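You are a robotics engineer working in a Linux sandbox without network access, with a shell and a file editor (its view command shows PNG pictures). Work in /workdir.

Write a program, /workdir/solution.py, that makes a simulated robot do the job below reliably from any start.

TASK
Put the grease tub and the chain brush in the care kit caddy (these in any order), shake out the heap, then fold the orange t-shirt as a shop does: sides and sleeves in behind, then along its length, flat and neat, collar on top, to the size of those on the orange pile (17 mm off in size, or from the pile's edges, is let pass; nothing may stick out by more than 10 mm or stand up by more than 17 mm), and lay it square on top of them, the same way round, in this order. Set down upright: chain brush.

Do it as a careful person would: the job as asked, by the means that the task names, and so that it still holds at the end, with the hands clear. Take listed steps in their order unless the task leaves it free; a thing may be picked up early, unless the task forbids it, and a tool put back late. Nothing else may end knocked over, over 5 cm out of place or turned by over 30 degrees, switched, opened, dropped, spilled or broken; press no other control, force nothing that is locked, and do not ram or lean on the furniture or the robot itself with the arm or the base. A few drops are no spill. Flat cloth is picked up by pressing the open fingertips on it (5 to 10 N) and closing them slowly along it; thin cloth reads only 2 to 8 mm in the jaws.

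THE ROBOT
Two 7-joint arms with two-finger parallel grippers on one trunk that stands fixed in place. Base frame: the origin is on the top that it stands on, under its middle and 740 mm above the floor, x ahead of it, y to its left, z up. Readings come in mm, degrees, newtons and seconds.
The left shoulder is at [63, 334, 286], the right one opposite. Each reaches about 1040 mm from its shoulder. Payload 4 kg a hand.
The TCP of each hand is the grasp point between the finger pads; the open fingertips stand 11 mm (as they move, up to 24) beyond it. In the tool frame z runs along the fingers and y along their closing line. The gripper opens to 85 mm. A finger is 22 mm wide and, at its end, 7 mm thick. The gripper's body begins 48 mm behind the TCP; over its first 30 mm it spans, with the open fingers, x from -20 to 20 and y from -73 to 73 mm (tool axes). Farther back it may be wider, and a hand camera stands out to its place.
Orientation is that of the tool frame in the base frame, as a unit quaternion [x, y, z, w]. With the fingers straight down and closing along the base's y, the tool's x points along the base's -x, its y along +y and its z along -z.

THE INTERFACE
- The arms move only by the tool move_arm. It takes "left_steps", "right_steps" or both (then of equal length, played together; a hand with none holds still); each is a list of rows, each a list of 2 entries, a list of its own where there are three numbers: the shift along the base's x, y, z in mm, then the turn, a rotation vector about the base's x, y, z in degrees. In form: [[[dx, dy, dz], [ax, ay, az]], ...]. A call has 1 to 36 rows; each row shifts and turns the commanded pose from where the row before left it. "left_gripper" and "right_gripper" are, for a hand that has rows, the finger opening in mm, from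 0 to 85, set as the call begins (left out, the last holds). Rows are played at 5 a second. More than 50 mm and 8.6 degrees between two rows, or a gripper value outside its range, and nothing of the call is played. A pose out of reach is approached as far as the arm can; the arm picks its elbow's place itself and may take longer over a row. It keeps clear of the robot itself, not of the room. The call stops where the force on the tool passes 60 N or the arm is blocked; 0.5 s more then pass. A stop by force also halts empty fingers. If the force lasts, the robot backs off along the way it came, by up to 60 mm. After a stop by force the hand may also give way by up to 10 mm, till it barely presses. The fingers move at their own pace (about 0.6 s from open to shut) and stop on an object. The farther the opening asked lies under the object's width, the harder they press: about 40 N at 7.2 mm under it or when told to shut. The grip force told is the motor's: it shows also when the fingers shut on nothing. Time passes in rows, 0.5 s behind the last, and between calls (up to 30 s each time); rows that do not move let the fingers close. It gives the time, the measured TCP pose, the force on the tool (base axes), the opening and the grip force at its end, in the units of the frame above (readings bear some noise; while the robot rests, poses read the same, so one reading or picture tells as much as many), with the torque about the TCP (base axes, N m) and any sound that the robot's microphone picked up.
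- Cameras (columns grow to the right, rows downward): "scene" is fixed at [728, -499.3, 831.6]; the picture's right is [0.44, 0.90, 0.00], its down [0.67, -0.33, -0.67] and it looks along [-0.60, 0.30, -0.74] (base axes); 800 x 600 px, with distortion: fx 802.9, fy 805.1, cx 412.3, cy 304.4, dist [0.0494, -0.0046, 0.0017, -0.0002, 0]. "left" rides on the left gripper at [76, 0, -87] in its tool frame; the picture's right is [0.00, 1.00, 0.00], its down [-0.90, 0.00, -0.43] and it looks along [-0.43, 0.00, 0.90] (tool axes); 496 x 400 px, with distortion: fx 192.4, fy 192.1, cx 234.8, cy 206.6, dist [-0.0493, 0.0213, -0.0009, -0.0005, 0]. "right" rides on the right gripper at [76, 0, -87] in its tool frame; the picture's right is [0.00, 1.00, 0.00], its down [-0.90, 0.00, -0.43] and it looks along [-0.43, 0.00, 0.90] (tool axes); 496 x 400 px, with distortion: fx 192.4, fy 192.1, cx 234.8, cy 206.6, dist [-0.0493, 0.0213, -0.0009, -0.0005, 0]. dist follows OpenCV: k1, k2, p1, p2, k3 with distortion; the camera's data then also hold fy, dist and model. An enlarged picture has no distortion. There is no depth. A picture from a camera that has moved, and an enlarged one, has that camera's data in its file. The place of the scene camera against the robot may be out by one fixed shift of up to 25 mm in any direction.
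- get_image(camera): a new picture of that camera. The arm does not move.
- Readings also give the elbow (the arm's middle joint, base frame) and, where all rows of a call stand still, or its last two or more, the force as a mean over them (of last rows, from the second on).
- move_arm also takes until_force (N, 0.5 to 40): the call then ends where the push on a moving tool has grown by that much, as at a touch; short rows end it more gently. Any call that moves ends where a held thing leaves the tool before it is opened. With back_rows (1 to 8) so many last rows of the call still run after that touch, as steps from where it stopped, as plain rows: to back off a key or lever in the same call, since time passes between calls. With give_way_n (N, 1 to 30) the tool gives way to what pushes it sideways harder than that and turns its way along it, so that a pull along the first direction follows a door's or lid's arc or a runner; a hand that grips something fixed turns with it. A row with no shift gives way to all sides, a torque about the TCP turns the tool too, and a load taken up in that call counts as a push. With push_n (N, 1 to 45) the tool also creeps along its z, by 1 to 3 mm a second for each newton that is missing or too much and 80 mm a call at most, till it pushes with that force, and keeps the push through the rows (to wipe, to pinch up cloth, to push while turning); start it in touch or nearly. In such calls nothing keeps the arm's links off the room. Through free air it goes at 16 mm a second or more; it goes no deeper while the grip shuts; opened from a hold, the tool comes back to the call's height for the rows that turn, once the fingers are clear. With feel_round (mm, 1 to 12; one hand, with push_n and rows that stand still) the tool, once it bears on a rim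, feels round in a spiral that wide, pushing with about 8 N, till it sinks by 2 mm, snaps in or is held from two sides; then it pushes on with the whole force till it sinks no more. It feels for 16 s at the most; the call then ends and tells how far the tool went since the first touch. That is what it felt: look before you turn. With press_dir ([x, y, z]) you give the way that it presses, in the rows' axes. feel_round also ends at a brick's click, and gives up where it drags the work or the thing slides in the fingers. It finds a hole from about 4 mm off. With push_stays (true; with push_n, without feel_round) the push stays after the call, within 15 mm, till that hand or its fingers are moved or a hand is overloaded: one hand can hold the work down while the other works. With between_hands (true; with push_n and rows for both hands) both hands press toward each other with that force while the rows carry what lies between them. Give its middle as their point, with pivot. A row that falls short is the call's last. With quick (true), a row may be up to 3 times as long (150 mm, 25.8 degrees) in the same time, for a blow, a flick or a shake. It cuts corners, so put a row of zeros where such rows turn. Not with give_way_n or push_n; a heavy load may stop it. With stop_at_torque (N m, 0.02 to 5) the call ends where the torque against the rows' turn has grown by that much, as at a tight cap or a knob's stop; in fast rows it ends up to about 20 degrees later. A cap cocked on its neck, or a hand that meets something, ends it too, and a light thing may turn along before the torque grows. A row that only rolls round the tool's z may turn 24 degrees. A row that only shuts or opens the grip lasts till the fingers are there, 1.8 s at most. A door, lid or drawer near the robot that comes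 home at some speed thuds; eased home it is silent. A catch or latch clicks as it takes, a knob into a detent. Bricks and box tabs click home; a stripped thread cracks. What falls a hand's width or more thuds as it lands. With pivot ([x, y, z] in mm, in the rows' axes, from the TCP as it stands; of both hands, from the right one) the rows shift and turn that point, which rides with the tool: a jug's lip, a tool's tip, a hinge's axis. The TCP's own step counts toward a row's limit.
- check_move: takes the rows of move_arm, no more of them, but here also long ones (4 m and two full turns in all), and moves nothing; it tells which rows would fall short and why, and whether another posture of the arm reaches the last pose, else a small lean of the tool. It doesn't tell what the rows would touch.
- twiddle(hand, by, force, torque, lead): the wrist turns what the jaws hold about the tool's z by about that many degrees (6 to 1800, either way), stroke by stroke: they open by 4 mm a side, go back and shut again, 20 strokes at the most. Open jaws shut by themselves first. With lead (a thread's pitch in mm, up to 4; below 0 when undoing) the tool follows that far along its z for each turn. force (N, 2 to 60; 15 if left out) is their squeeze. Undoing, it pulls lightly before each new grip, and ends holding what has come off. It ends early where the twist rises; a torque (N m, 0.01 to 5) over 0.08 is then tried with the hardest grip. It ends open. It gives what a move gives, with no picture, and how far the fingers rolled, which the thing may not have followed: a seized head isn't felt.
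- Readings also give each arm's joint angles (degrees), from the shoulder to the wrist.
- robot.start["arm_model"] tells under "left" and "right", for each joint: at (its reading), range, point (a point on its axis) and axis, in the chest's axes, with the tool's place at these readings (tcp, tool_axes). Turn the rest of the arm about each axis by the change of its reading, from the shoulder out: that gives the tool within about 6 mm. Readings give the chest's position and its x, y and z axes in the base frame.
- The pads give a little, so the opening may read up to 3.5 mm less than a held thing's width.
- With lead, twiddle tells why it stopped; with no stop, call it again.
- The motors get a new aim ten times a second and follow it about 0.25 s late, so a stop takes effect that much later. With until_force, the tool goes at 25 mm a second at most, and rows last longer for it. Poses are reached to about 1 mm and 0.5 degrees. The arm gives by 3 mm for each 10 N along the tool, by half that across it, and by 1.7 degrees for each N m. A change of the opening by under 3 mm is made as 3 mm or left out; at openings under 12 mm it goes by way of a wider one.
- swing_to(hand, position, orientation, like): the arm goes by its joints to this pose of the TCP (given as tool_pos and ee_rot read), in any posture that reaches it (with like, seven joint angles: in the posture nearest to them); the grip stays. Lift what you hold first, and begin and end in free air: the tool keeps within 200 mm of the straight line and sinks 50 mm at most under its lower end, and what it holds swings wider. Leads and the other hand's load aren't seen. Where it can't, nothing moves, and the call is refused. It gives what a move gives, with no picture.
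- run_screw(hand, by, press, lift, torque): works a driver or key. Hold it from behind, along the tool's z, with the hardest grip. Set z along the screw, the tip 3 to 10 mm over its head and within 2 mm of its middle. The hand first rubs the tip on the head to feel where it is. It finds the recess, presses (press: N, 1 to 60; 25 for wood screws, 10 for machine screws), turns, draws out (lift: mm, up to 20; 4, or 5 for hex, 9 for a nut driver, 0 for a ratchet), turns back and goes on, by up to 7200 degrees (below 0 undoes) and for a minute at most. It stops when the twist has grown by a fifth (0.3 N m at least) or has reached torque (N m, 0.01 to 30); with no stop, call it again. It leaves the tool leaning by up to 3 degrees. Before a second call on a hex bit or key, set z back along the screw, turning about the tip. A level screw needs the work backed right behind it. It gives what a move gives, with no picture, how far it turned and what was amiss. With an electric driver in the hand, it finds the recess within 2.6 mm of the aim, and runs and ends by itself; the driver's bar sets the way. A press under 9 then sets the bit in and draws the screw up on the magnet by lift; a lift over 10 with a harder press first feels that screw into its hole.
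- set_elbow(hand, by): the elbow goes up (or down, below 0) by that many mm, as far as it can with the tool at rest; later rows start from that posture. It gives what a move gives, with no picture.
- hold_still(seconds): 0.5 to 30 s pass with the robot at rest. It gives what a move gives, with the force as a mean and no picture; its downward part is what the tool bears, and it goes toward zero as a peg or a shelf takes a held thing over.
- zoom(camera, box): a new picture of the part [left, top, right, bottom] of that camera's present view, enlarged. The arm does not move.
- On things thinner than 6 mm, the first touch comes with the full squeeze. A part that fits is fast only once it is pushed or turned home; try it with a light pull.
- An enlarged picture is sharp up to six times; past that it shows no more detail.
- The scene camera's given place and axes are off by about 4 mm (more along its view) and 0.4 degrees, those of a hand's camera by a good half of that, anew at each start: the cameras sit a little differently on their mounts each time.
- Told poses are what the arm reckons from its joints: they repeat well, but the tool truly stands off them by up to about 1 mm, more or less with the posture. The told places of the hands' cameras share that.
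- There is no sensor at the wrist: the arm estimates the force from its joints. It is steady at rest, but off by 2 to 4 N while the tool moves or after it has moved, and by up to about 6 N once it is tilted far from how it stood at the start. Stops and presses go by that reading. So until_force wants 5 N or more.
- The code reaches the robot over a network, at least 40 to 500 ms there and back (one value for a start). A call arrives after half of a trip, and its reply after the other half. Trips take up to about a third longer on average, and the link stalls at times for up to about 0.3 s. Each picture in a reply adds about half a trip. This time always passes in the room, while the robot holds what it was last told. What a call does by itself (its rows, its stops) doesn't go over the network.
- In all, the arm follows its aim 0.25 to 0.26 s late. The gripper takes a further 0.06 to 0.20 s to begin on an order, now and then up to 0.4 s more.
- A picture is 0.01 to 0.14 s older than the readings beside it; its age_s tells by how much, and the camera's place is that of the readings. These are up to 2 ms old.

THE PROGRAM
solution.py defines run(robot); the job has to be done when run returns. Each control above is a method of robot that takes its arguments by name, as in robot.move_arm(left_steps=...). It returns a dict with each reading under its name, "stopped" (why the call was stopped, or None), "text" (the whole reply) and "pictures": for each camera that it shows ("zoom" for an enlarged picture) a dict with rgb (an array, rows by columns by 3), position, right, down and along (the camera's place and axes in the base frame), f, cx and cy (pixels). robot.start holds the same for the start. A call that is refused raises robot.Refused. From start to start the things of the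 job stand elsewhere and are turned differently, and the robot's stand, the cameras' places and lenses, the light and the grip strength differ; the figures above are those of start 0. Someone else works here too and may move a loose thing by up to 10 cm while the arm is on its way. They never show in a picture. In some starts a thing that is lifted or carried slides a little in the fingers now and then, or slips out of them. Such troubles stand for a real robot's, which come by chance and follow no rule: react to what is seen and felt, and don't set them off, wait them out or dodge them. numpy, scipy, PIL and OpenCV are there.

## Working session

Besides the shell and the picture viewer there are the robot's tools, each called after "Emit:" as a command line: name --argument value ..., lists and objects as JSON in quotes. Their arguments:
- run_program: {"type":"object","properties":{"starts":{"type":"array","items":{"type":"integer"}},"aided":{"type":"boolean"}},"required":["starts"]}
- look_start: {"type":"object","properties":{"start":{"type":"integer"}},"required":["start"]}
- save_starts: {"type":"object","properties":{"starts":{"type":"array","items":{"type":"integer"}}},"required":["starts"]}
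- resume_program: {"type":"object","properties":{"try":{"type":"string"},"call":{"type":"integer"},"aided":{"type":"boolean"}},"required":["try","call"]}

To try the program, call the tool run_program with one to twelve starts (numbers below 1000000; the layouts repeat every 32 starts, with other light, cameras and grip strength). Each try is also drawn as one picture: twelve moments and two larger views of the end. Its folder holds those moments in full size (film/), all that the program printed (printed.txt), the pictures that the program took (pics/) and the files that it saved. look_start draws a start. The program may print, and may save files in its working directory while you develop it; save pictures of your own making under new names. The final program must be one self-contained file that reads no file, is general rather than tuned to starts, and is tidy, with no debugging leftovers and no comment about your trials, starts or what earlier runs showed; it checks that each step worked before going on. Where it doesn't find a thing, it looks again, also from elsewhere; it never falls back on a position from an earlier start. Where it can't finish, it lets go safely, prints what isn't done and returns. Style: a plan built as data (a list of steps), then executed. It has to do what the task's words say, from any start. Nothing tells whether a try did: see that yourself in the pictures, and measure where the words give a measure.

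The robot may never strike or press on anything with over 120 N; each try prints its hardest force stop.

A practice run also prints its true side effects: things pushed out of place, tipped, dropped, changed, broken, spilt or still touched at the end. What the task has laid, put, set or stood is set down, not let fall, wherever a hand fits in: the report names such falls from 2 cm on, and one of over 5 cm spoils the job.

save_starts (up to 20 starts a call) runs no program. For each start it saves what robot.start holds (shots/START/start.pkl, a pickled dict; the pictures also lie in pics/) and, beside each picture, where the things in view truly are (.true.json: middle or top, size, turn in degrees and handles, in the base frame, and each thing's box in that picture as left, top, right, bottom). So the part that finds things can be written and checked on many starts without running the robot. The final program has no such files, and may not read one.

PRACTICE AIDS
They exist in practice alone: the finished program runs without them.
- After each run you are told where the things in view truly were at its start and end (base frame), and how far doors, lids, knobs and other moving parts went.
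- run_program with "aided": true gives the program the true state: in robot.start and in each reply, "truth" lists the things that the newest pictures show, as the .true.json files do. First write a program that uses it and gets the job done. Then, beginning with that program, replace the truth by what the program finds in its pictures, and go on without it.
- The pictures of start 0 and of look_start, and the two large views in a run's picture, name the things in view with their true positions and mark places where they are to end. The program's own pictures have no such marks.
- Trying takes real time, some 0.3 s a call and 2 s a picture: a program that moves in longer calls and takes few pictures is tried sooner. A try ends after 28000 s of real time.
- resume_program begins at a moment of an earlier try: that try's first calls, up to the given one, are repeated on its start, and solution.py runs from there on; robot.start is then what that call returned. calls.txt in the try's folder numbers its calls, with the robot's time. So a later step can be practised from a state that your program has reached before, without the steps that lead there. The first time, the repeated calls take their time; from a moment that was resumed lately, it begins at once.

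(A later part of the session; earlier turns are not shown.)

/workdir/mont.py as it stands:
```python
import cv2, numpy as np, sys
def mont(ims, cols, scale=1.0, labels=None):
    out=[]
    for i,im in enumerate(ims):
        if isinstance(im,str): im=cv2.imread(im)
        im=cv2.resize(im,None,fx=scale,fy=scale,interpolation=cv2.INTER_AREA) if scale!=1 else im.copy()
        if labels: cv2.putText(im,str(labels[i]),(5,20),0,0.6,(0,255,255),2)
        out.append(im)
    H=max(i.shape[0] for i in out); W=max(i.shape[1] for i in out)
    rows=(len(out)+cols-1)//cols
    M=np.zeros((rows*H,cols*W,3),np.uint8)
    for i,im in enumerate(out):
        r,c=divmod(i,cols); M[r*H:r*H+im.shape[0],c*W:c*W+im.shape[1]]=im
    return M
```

View /workdir/v/sc0.png

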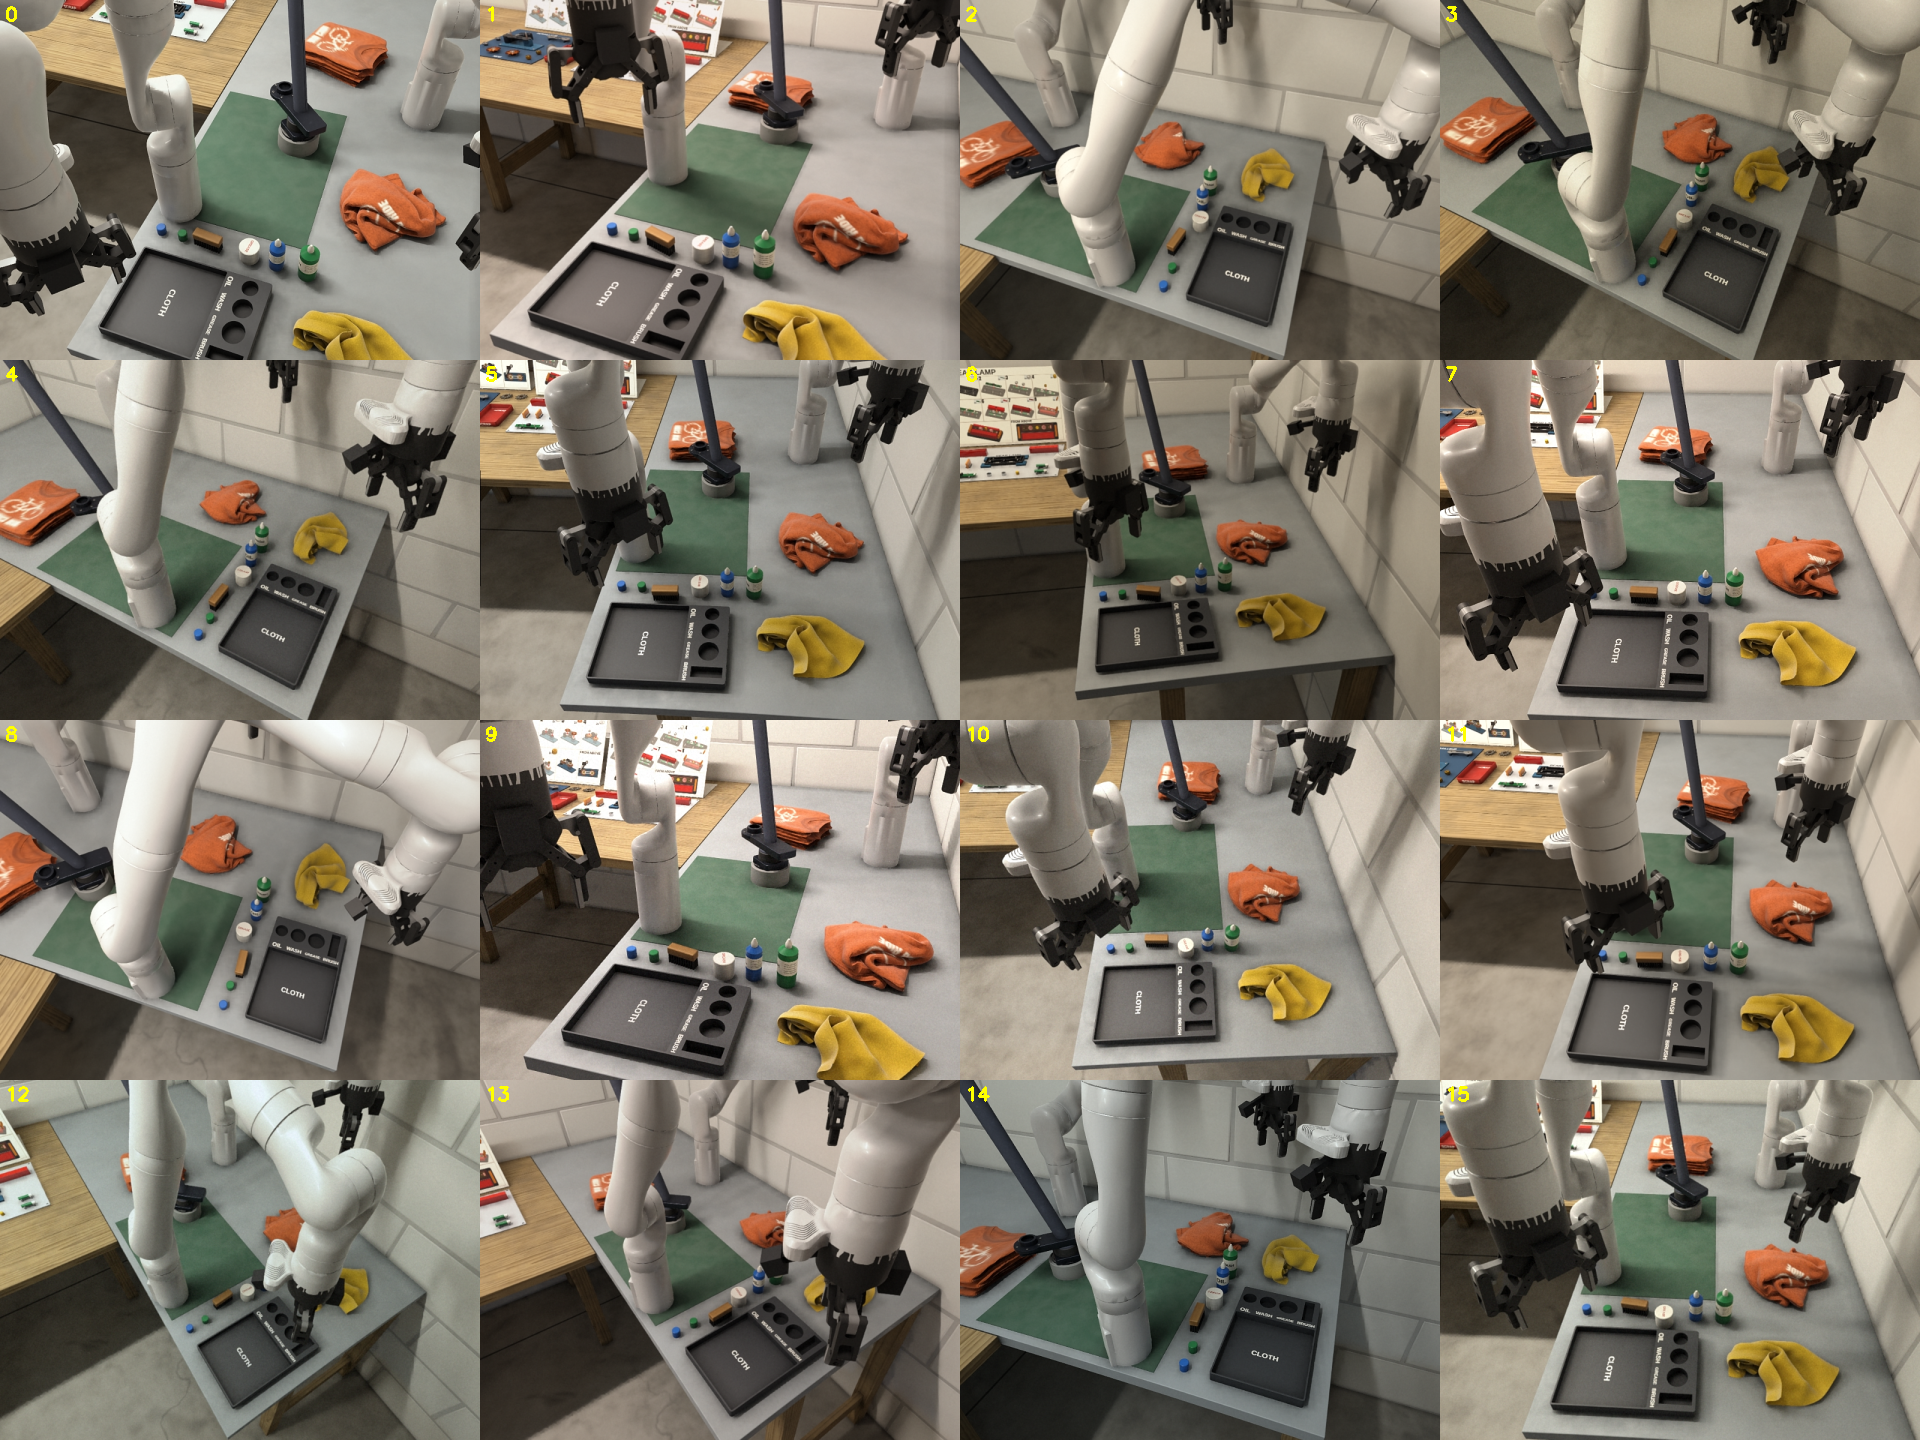

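View /workdir/v/sc1.png

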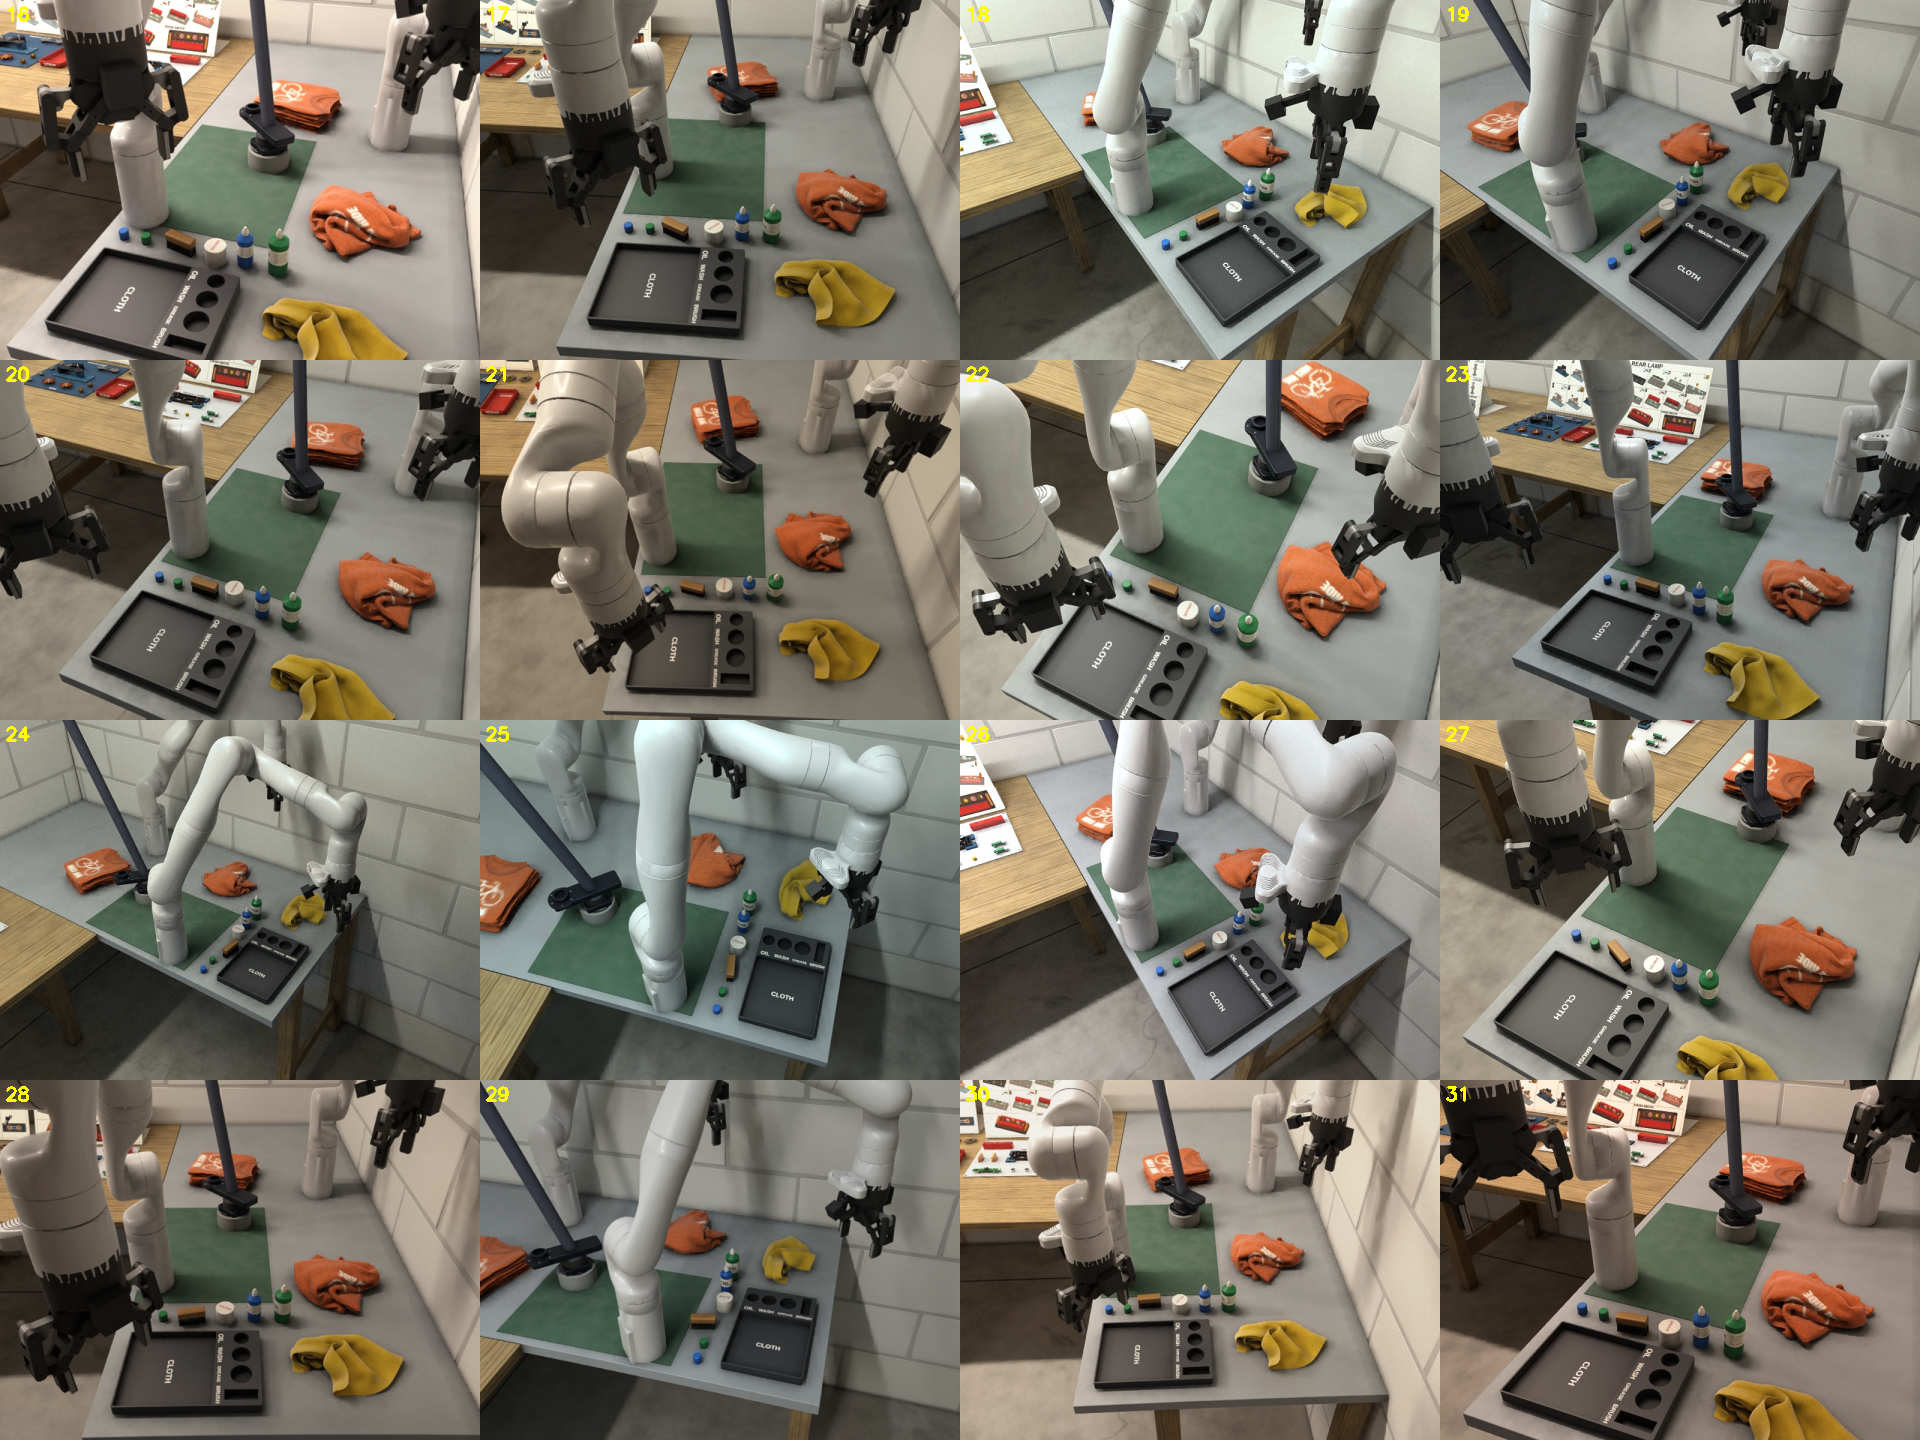

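```bash
cd /workdir; cat > geo.py <<'E'
import cv2, numpy as np, pickle, json
def project(pic, P):
    P=np.asarray(P,float); d=P-np.asarray(pic['position'])
    z=d@np.asarray(pic['along']); z=np.where(z<1,1e-3,z)
    x=d@np.asarray(pic['right'])/z; y=d@np.asarray(pic['down'])/z
    if pic.get('dist') is not None:
        k1,k2,p1,p2,k3=pic['dist']; r2=x*x+y*y; bad=r2>4
        g=1+k1*r2+k2*r2*r2+k3*r2**3
        x,y=x*g+2*p1*x*y+p2*(r2+2*x*x), y*g+p1*(r2+2*y*y)+2*p2*x*y
        x=np.where(bad,1e3,x)
    return np.stack([pic['f']*x+pic['cx'], pic.get('fy',pic['f'])*y+pic['cy']],-1)
S=np.sqrt(.5)
def uv2xy(u,v): return (u+v)*S,(v-u)*S
def xy2uv(x,y): return (x-y)*S,(x+y)*S
def top(pic,ur=(-700,900),vr=(-450,550),res=1.0,z=0,grid=True):
    u=np.arange(ur[0],ur[1],res); v=np.arange(vr[1],vr[0],-res)
    U,V=np.meshgrid(u,v); X,Y=uv2xy(U,V)
    px=project(pic,np.stack([X,Y,np.full_like(X,z)],-1)).astype(np.float32)
    im=cv2.remap(np.ascontiguousarray(pic['rgb'][:,:,::-1]),px[...,0],px[...,1],cv2.INTER_CUBIC)
    if grid:
        for a in range(int(np.ceil(ur[0]/100))*100,ur[1],100):
            c=int((a-ur[0])/res); im[::4,c]=(0,255,255); cv2.putText(im,str(a),(c+2,12),0,0.4,(0,255,255),1)
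        for a in range(int(np.ceil(vr[0]/100))*100,vr[1],100):
            r=min(int((vr[1]-a)/res),im.shape[0]-1); im[r,::4]=(0,255,255); cv2.putText(im,str(a),(2,r-2),0,0.4,(0,255,255),1)
    return im
def start(i): return pickle.load(open(f'shots/{i}/start.pkl','rb'))
def truth(i,c='scene'): return json.load(open(f'shots/{i}/pics/000_{c}.true.json'))['things']
E
python3 -c "
from geo import *; from mont import *
cv2.imwrite('v/top.png',mont([top(start(i)['pictures']['scene'],res=1.7) for i in (30,24,0,10)],2,1,[30,24,0,10]))
for i in range(32):
    t=truth(i)
    sh=[x for x in t if x['name']=='orange t-shirt'][0]
    f=lambda p:tuple(int(round(a)) for a in xy2uv(p[0],p[1]))
    print(i,[f(x['centre']) for x in t if x['name']=='care kit caddy' and 'centre' in x],f(sh['centre']),[f(c)+(int(c[2]),) for c in sh['own_corners']],f(sh['neck']),sh['lies_open'],sh['top_z'],[x['name'] for x in t if 'pile' in x['name']])
"
```

```text
0 [(498, -75)] (150, 228) [(95, 221, 3), (156, 232, 2), (163, 158, 1), (144, 351, 2)] (205, 247) 0.22 65.0 []
1 [(648, -75)] (346, 222) [(292, 209, 3), (352, 226, 2), (366, 154, 1), (326, 343, 2)] (399, 247) 0.22 65.0 []
2 [(548, -76)] (221, 238) [(177, 205, 3), (223, 245, 2), (267, 185, 1), (153, 342, 2)] (258, 282) 0.22 65.0 []
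3 [(498, -75)] (263, 263) [(211, 243, 3), (268, 268, 2), (292, 199, 1), (226, 380, 2)] (311, 296) 0.22 65.0 []
4 [(548, -76)] (239, 239) [(185, 230, 3), (245, 245, 2), (255, 172, 1), (226, 362, 2)] (292, 262) 0.22 65.0 []
5 [(548, -74)] (227, 268) [(171, 267, 3), (233, 272, 2), (232, 198, 1), (234, 391, 1)] (284, 282) 0.22 65.0 []
6 [(548, -76)] (219, 216) [(166, 200, 3), (224, 221, 2), (244, 151, 1), (191, 337, 2)] (269, 245) 0.22 65.0 []
7 [(548, -74)] (292, 272) [(252, 233, 3), (294, 279, 2), (344, 226, 1), (211, 365, 2)] (322, 321) 0.22 65.0 []
8 [(598, -75)] (267, 226) [(214, 209, 3), (272, 231, 2), (291, 160, 1), (238, 345, 2)] (317, 255) 0.22 65.0 []
9 [(548, -76)] (279, 264) [(233, 232, 3), (282, 271, 2), (322, 209, 1), (214, 369, 2)] (317, 308) 0.22 65.0 []
10 [(648, -75)] (330, 213) [(279, 190, 3), (334, 218, 2), (362, 150, 1), (288, 328, 2)] (377, 247) 0.22 65.0 []
11 [(548, -74)] (218, 237) [(171, 206, 3), (221, 244, 2), (260, 180, 1), (158, 345, 2)] (259, 279) 0.22 65.0 []
12 [(548, -74)] (283, 257) [(238, 225, 3), (285, 264, 2), (327, 202, 1), (218, 362, 2)] (321, 300) 0.22 65.0 []
13 [(548, -74)] (227, 250) [(172, 238, 3), (232, 255, 2), (244, 182, 1), (209, 372, 2)] (279, 274) 0.22 65.0 []
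14 [(548, -74)] (303, 254) [(249, 239, 3), (308, 259, 2), (325, 187, 1), (279, 375, 2)] (354, 281) 0.22 65.0 []
15 [(548, -74)] (260, 262) [(209, 239, 3), (264, 268, 2), (292, 200, 1), (216, 377, 1)] (305, 297) 0.22 65.0 []
16 [(498, -75)] (180, 230) [(125, 227, 3), (187, 233, 2), (189, 161, 1), (182, 353, 1)] (236, 246) 0.22 65.0 []
17 [(648, -75)] (368, 265) [(315, 249, 3), (373, 271, 2), (394, 200, 1), (339, 385, 2)] (418, 295) 0.22 65.0 []
18 [(598, -75)] (262, 236) [(223, 195, 3), (263, 243, 2), (315, 191, 1), (177, 325, 2)] (291, 286) 0.22 65.0 []
19 [(548, -76)] (279, 272) [(234, 237, 3), (281, 278, 2), (325, 218, 1), (209, 373, 2)] (314, 317) 0.22 65.0 []
20 [(548, -76)] (238, 269) [(197, 231, 3), (239, 276, 2), (288, 221, 1), (158, 363, 2)] (269, 317) 0.22 65.0 []
21 [(548, -76)] (232, 226) [(193, 186, 3), (234, 233, 2), (284, 180, 1), (151, 317, 1)] (262, 275) 0.22 65.0 []
22 [(548, -74)] (232, 208) [(182, 182, 3), (236, 214, 2), (268, 148, 1), (183, 320, 2)] (276, 245) 0.22 65.0 []
23 [(548, -76)] (236, 246) [(187, 221, 3), (240, 252, 2), (272, 185, 1), (188, 359, 2)] (281, 282) 0.22 65.0 []
24 [(548, -76)] (204, 232) [(151, 211, 3), (208, 238, 2), (233, 168, 1), (164, 348, 2)] (251, 265) 0.22 65.0 []
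25 [(548, -74)] (245, 245) [(202, 208, 3), (247, 251, 2), (293, 194, 1), (170, 343, 2)] (279, 291) 0.22 65.0 []
26 [(548, -76)] (217, 218) [(168, 193, 3), (221, 223, 2), (252, 157, 1), (170, 331, 2)] (262, 255) 0.22 65.0 []
27 [(648, -75)] (346, 233) [(303, 198, 3), (349, 239, 2), (392, 180, 1), (276, 334, 1)] (383, 278) 0.22 65.0 []
28 [(548, -76)] (289, 247) [(240, 221, 3), (293, 253, 2), (325, 187, 1), (239, 359, 2)] (333, 285) 0.22 65.0 []
29 [(548, -76)] (230, 271) [(178, 250, 3), (235, 276, 2), (259, 206, 1), (193, 388, 2)] (278, 303) 0.22 65.0 []
30 [(548, -74)] (205, 228) [(151, 220, 3), (211, 233, 2), (220, 159, 1), (196, 350, 2)] (260, 248) 0.22 65.0 []
31 [(548, -76)] (235, 216) [(182, 200, 3), (240, 221, 2), (258, 149, 1), (209, 336, 1)] (286, 243) 0.22 65.0 []
```

View /workdir/v/top.png

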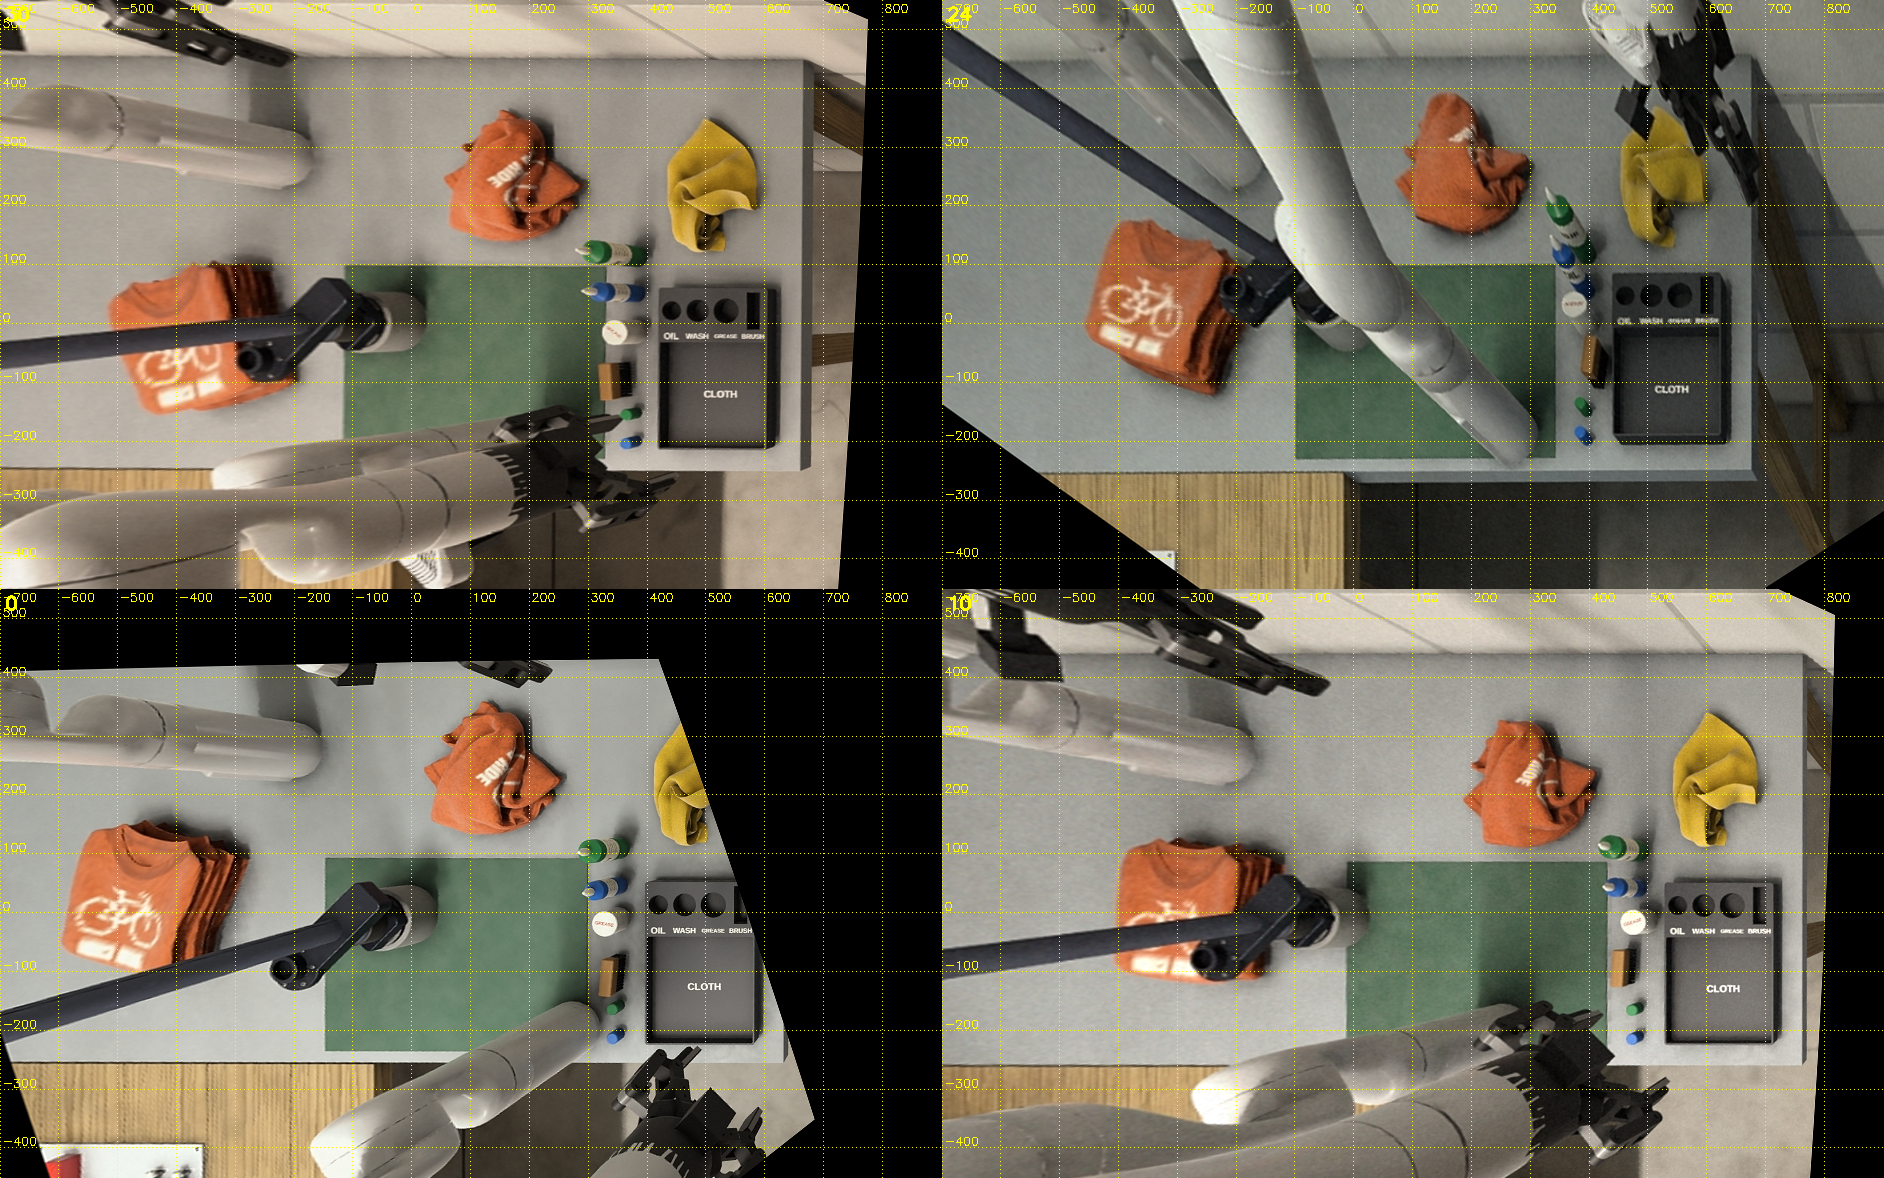

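```bash
cd /workdir; cat > lib0.py <<'E'
import numpy as np, cv2, time, pickle
from scipy.spatial.transform import Rotation as Rot
S=np.sqrt(.5)
def W(u,v,z): return np.array([(u+v)*S,(v-u)*S,z],float)
def UV(p): return np.array([(p[0]-p[1])*S,(p[0]+p[1])*S,p[2]])
DOWN=Rot.from_quat([0,1,0,0])
def down(yaw=0): return Rot.from_euler('z',yaw,degrees=True)*DOWN
class Bot:
    def __init__(s,robot):
        s.r=robot; s.last=robot.start; s.n=0; s.log=[]
    def pos(s,h): return np.array(s.last[h+'_tool_pos'],float)
    def rot(s,h): return Rot.from_quat(s.last[h+'_ee_rot'])
    def take(s,rep):
        s.last={**s.last,**rep}; return rep
    def go(s,step=50,turn=8.5,grip=None,pad=0,**kw):
        tg={h:kw.pop(h) for h in ('left','right') if h in kw}
        n=1; d={}
        for h,(p,R) in tg.items():
            dp=np.zeros(3) if p is None else np.array(p)-s.pos(h)
            dr=np.zeros(3) if R is None else (R*s.rot(h).inv()).as_rotvec(degrees=True)
            d[h]=(dp,dr); n=max(n,int(np.ceil(np.linalg.norm(dp)/step*1.001)),int(np.ceil(np.linalg.norm(dr)/turn)))
        rows={h:[[list(map(float,dp/n)),list(map(float,dr/n))]]*n+[[[0,0,0],[0,0,0]]]*pad for h,(dp,dr) in d.items()}
        for i in range(0,n+pad,36):
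            a={h+'_steps':r[i:i+36] for h,r in rows.items()}
            if grip is not None: a.update({h+'_gripper':grip for h in rows})
            t=time.time(); rep=s.take(s.r.move_arm(**a,**kw))
            print('move',n,'rows real %.1f'%(time.time()-t),'t',rep['time_s'],rep['stopped'],[(h,UV(s.pos(h)).round(1).tolist(),rep[h+'_force'],rep[h+'_finger_gap']) for h in rows])
            if rep['stopped']: break
        return rep
    def pic(s,cam,box=None):
        t=time.time()
        rep=s.r.zoom(camera=cam,box=box) if box is not None else s.r.get_image(camera=cam)
        p=rep['pictures']['zoom' if box is not None else cam]
        s.n+=1; print('pic',s.n,cam,'real %.1f'%(time.time()-t))
        pickle.dump({'pic':p,'truth':rep.get('truth')},open('p%03d.pkl'%s.n,'wb'))
        return p
E
cat > ex.py <<'E'
def run(robot):
    b=Bot(robot)
    print(robot.start.get('truth'))
    b.pic('scene',[480,20,680,170])
    b.pic('scene',[550,270,760,430])
    b.pic('scene',[400,0,660,280])
    r=b.go(left=(W(200,280,250),down(0)))
    print(r['text']); print(r.keys(), r['pictures'].keys())
    b.pic('left')
    b.go(left=(W(150,228,120),down(0)))
    b.pic('left')
    r=b.go(left=(W(150,228,25),down(0)),until_force=6)
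    print(r['text'])
    b.go(left=(None,None),grip=0)
    b.go(left=(W(150,228,250),None),step=25)
    b.pic('scene')
    b.go(left=(W(150,228,520),None),step=25)
    b.pic('scene')
    b.pic('right')
    b.go(right=(W(450,-50,350),down(0)))
    b.pic('right')
    print(robot.get_image(camera='scene').get('truth'))
E
cat lib0.py ex.py > solution.py
```

```text
(no output)
```

Emit:
run_program --starts '[0]' --aided true

```text
start 0: the program ran to its end; ended at 20 s after 17 calls; force stops 0; side effects: club tee is still touched; picture: runs/004_start0/film.png
truly, at the start (base frame, mm): grease tub middle [244.0, -254.0, 19.0], turned -53.0 degrees; care kit caddy top [268.0, -436.0, 4.0], turned -45.0 degrees; chain brush middle [182.0, -317.0, 18.0], turned -50.0 degrees; orange t-shirt middle [267.0, 55.0, 22.0], its own corners (two of the hem, then the upper outer ends) [[224.0, 89.0, 3.0], [274.0, 54.0, 2.0], [227.0, -3.0, 1.0], [350.0, 146.0, 2.0]], the middle of its top edge [320.0, 30.0, 2.0], 22% lying open; yellow polishing cloth middle [482.0, -190.0, 16.0], its own corners [[506.0, -205.0, 1.0], [440.0, -266.0, 1.0], [548.0, -249.0, 48.0], [583.0, -112.0, 1.0]], 27% lying open; care kit caddy middle [299.0, -405.0, 11.0], turned -45.0 degrees; wash bottle middle [329.0, -170.0, 49.0], turned -45.0 degrees; oil bottle middle [285.0, -214.0, 44.0], turned -45.0 degrees; bottle cap middle [142.0, -357.0, 10.0], turned -45.0 degrees; bottle cap middle [108.0, -391.0, 10.0], turned -45.0 degrees
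truly, at the end (base frame, mm): grease tub middle [244.0, -254.0, 19.0], turned -53.0 degrees; care kit caddy top [268.0, -436.0, 4.0], turned -45.0 degrees; chain brush middle [182.0, -317.0, 18.0], turned -50.0 degrees; orange t-shirt middle [263.0, 58.0, 476.0], its own corners (two of the hem, then the upper outer ends) [[225.0, 76.0, 480.0], [276.0, 62.0, 474.0], [187.0, 20.0, 370.0], [308.0, 86.0, 385.0]], the middle of its top edge [321.0, 51.0, 462.0], 13% lying open; oil bottle middle [285.0, -214.0, 44.0], turned -45.0 degrees; care kit caddy middle [299.0, -405.0, 11.0], turned -45.0 degrees; wash bottle middle [329.0, -170.0, 49.0], turned -45.0 degrees; bottle cap middle [142.0, -357.0, 10.0], turned -45.0 degrees; bottle cap middle [108.0, -391.0, 10.0], turned -45.0 degrees; yellow polishing cloth middle [482.0, -190.0, 16.0], its own corners [[506.0, -205.0, 1.0], [440.0, -266.0, 1.0], [548.0, -249.0, 48.0], [583.0, -112.0, 1.0]], 27% lying open
rque: [-0.02, -0.03, 0.04]
right_finger_gap: 85.1
right_grip_force: 0.0
right_joint angles: [-11.8, 10.8, 27.7, 94.4, -5.2, 76.1, -139.6]
right_elbow: [139.0, -352.9, 699.0]
left joints allow a turn about the tool's z of: [120.0, -360.0]
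chest position: [-0.2, 0.0, 285.9]
chest axes: [[1.0, 0.0, 0.0], [0.0, 1.0, 0.0], [0.0, 0.0, 1.0]]
move 1 rows real 36.0 t 11.7 None [('left', [154.7, 227.0, 36.4], [0.4, -2.0, 24.7], 14.1)]
move 9 rows real 23.6 t 14.1 None [('left', [144.7, 230.0, 238.3], [0.5, -0.2, -2.5], 12.3)]
pic 6 scene real 3.2
move 12 rows real 26.1 t 17.3 None [('left', [149.1, 228.2, 520.3], [0.9, -1.2, -1.4], 12.3)]
pic 7 scene real 2.5
pic 8 right real 2.5
move 5 rows real 17.6 t 19.5 None [('right', [449.8, -50.6, 349.9], [1.1, -2.6, -0.4], 85.1)]
pic 9 right real 1.8
[{'name': 'grease tub', 'centre': [244.0, -254.0, 19.0], 'size': [40.0, 40.0, 38.0], 'yaw': -53.0, 'tilt': 0, 'foot_top_z': [0.0, 38.0]}, {'name': 'care kit caddy', 'top': [268.0, -436.0, 4.0], 'size': [170.0, 170.0], 'yaw': -45.0}, {'name': 'chain brush', 'centre': [182.0, -317.0, 18.0], 'size': [20.0, 60.0, 36.0], 'yaw': -50.0, 'tilt': 0, 'foot_top_z': [0.0, 36.0]}, {'name': 'orange t-shirt', 'centre': [263.0, 58.0, 476.0], 'corners': [[334.0, 25.0, 425.0], [356.0, 106.0, 470.0], [209.0, 120.0, 483.0], [163.0, 10.0, 458.0]], 'top_z': 548.0, 'own_corners': [[225.0, 76.0, 480.0], [276.0, 62.0, 473.0], [187.0, 20.0, 370.0], [308.0, 86.0, 385.0]], 'lies_open': 0.13, 'neck': [321.0, 51.0, 462.0]}, {'name': 'oil bottle', 'centre': [285.0, -214.0, 44.0], 'size': [29.0, 29.0, 88.0], 'yaw': -45.0, 'tilt': 0, 'foot_top_z': [0.0, 88.0]}, {'name': 'care kit caddy', 'centre': [299.0, -405.0, 11.0], 'size': [180.0, 268.0, 22.0], 'yaw': -45.0, 'tilt': 0, 'foot_top_z': [0.0, 22.0]}, {'name': 'wash bottle', 'centre': [329.0, -170.0, 49.0], 'size': [35.0, 35.0, 98.0], 'yaw': -45.0, 'tilt': 0, 'foot_top_z': [0.0, 98.0]}, {'name': 'bottle cap', 'centre': [142.0, -357.0, 10.0], 'size': [19.0, 19.0, 20.0], 'yaw': -45.0, 'tilt': 0, 'foot_top_z':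 [0.0, 20.0]}, {'name': 'bottle cap', 'centre': [108.0, -391.0, 10.0], 'size': [19.0, 19.0, 20.0], 'yaw': -45.0, 'tilt': 0, 'foot_top_z': [0.0, 20.0]}, {'name': 'yellow polishing cloth', 'centre': [482.0, -190.0, 16.0], 'corners': [[582.0, -194.0, 3.0], [574.0, -90.0, 8.0], [419.0, -186.0, 14.0], [440.0, -266.0, 1.0]], 'top_z': 56.0, 'own_corners': [[506.0, -205.0, 1.0], [440.0, -266.0, 1.0], [548.0, -249.0, 48.0], [583.0, -112.0, 1.0]], 'lies_open': 0.27}]
```

```bash
cd /workdir; ls -R runs/004_start0; cat runs/004_start0/calls.txt; cut -c1-400 runs/004_start0/printed.txt
```

```text
runs/004_start0:
calls.txt
film
film.png
p001.pkl
p002.pkl
p003.pkl
p004.pkl
p005.pkl
p006.pkl
p007.pkl
p008.pkl
p009.pkl
pics
printed.txt
solution.py

runs/004_start0/film:
00_0s.png
01_8s.png
02_8s.png
03_14s.png
04_14s.png
05_14s.png
06_14s.png
07_17s.png
08_17s.png
09_20s.png
10_20s.png
11_20s.png

runs/004_start0/pics:
000_left.json
000_left.png
000_right.json
000_right.png
000_scene.json
000_scene.png
001_zoom.json
001_zoom.png
002_zoom.json
002_zoom.png
003_zoom.json
003_zoom.png
005_left.json
005_left.png
007_left.json
007_left.png
013_scene.json
013_scene.png
015_scene.json
015_scene.png
016_right.json
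016_right.png
018_right.json
018_right.png
019_scene.json
019_scene.png
1 0.1 s zoom
2 0.3 s zoom
3 0.5 s zoom
4 2.4 s move_arm
5 2.5 s get_image
6 3.7 s move_arm
7 3.8 s get_image
8 8.3 s move_arm
9 11.7 s move_arm
10 14.1 s move_arm
11 14.2 s get_image
12 17.3 s move_arm
13 17.4 s get_image
14 17.6 s get_image
15 19.5 s move_arm
16 19.6 s get_image
17 19.8 s get_image
[{'name': 'grease tub', 'centre': [244.0, -254.0, 19.0], 'size': [40.0, 40.0, 38.0], 'yaw': -53.0, 'tilt': 0, 'foot_top_z': [0.0, 38.0]}, {'name': 'care kit caddy', 'top': [268.0, -436.0, 4.0], 'size': [170.0, 170.0], 'yaw': -45.0}, {'name': 'chain brush', 'centre': [182.0, -317.0, 18.0], 'size': [20.0, 60.0, 36.0], 'yaw': -50.0, 'tilt': 0, 'foot_top_z': [0.0, 36.0]}, {'name': 'orange t-shirt', 'c
pic 1 scene real 1.6
pic 2 scene real 1.2
pic 3 scene real 1.2
move 5 rows real 1.4 t 2.4 None [('left', [199.8, 279.5, 249.8], [0.1, -0.6, -0.4], 85.1)]
time_s: 2.4
left_tool_pos: [338.9, 56.4, 249.8]
left_ee_rot: [0.0, 1.0, -0.001, 0.001]
left_force: [0.1, -0.6, -0.4]
left_torque: [0.22, -0.07, 0.01]
left_finger_gap: 85.1
left_grip_force: 0.0
left_joint angles: [35.7, 15.1, -10.8, 100.3, 3.1, 64.8, 132.5]
left_elbow: [151.1, 271.1, 692.1]
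right_tool_pos: [375.6, -544.9, 312.5]
right_ee_rot: [0.0, 1.0, 0.0, -0.001]
right_force: [0.0, -0.1, 0.2]
right_torque: [0.01, -0.07, 0.03]
right_finger_gap: 85.1
right_grip_force: 0.1
right_joint angles: [-11.8, 10.9, 27.7, 94.4, -5.2, 76.1, -139.6]
right_elbow: [139.0, -353.1, 698.0]
left joints allow a turn about the tool's z of: [50.0, -360.0]
chest position: [-0.2, 0.0, 285.9]
chest axes: [[1.0, 0.0001, 0.0], [-0.0001, 1.0, 0.0], [0.0, 0.0, 1.0]]
dict_keys(['stopped', 'text', 'time_s', 'left_tool_pos', 'left_ee_rot', 'left_force', 'left_torque', 'left_finger_gap', 'left_grip_force', 'left_joint angles', 'left_elbow', 'right_tool_pos', 'right_ee_rot', 'right_force', 'right_torque', 'right_finger_gap', 'right_grip_force', 'right_joint angles', 'right_elbow', "left joints allow a turn about the tool's z of", 'chest position', 'chest axes', 't
pic 4 left real 0.7
move 3 rows real 0.8 t 3.7 None [('left', [150.3, 227.6, 120.1], [0.3, 0.5, 1.0], 85.1)]
pic 5 left real 0.6
move 2 rows real 13.0 t 8.3 None [('left', [150.5, 227.8, 27.2], [-0.2, -0.6, 4.8], 85.7)]
time_s: 8.3
left_tool_pos: [267.5, 54.6, 27.2]
left_ee_rot: [-0.001, 1.0, -0.004, 0.0]
left_force: [-0.2, -0.6, 4.8]
left_torque: [-0.21, -0.08, -0.01]
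left_finger_gap: 85.7
left_grip_force: 0.2
left_joint angles: [47.4, 34.8, -6.9, 125.8, 11.2, 19.6, 116.3]
left_elbow: [226.1, 156.8, 632.1]
right_tool_pos: [375.6, -545.0, 312.6]
right_ee_rot: [0.0, 1.0, 0.0, 0.0]
right_force: [0.3, 0.1, 0.2]
right_torque: [-0.02, -0.03, 0.04]
right_finger_gap: 85.1
right_grip_force: 0.0
right_joint angles: [-11.8, 10.8, 27.7, 94.4, -5.2, 76.1, -139.6]
right_elbow: [139.0, -352.9, 699.0]
left joints allow a turn about the tool's z of: [120.0, -360.0]
chest position: [-0.2, 0.0, 285.9]
chest axes: [[1.0, 0.0, 0.0], [0.0, 1.0, 0.0], [0.0, 0.0, 1.0]]
move 1 rows real 36.0 t 11.7 None [('left', [154.7, 227.0, 36.4], [0.4, -2.0, 24.7], 14.1)]
move 9 rows real 23.6 t 14.1 None [('left', [144.7, 230.0, 238.3], [0.5, -0.2, -2.5], 12.3)]
pic 6 scene real 3.2
move 12 rows real 26.1 t 17.3 None [('left', [149.1, 228.2, 520.3], [0.9, -1.2, -1.4], 12.3)]
pic 7 scene real 2.5
pic 8 right real 2.5
move 5 rows real 17.6 t 19.5 None [('right', [449.8, -50.6, 349.9], [1.1, -2.6, -0.4], 85.1)]
pic 9 right real 1.8
[{'name': 'grease tub', 'centre': [244.0, -254.0, 19.0], 'size': [40.0, 40.0, 38.0], 'yaw': -53.0, 'tilt': 0, 'foot_top_z': [0.0, 38.0]}, {'name': 'care kit caddy', 'top': [268.0, -436.0, 4.0], 'size': [170.0, 170.0], 'yaw': -45.0}, {'name': 'chain brush', 'centre': [182.0, -317.0, 18.0], 'size': [20.0, 60.0, 36.0], 'yaw': -50.0, 'tilt': 0, 'foot_top_z': [0.0, 36.0]}, {'name': 'orange t-shirt', 'c
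```

View /workdir/runs/004_start0/film.png

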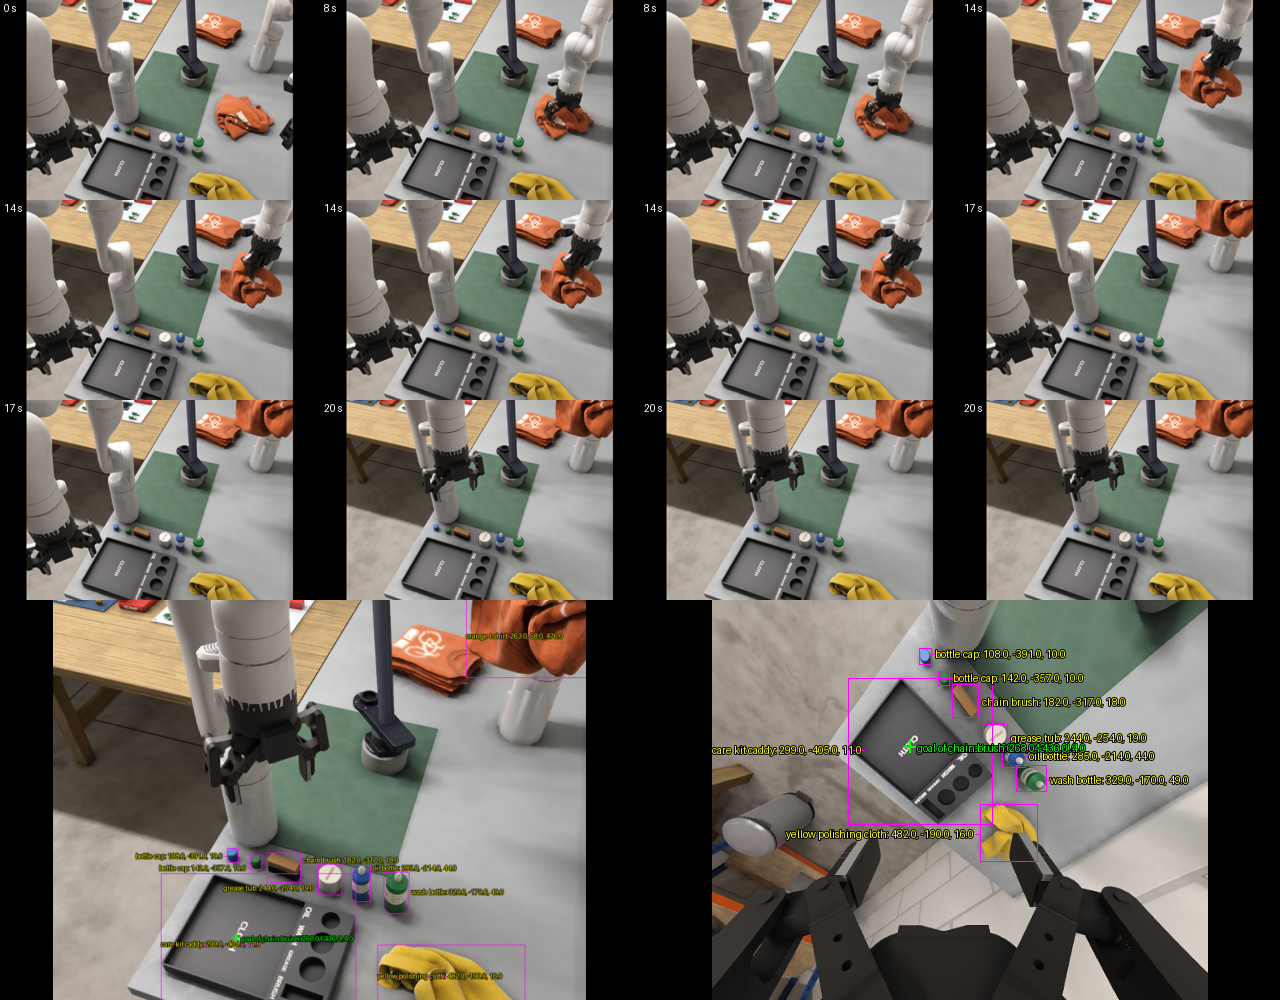

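```bash
cd /workdir; python3 -c "
from mont import *
d='runs/004_start0/pics/'
cv2.imwrite('v/a.png',mont([d+x+'.png' for x in ['001_zoom','002_zoom','003_zoom','005_left','007_left','018_right']],3,0.8))
"; cat runs/004_start0/pics/001_zoom.json
```

```text
{"position": [728.0, -499.3, 831.6], "right": [0.4418, 0.8971, 0.0], "down": [0.6676, -0.3288, -0.668], "along": [-0.5993, 0.2952, -0.7442], "f": 3231.2, "cx": -271.1, "cy": 1137.2, "age_s": 0.032}
```

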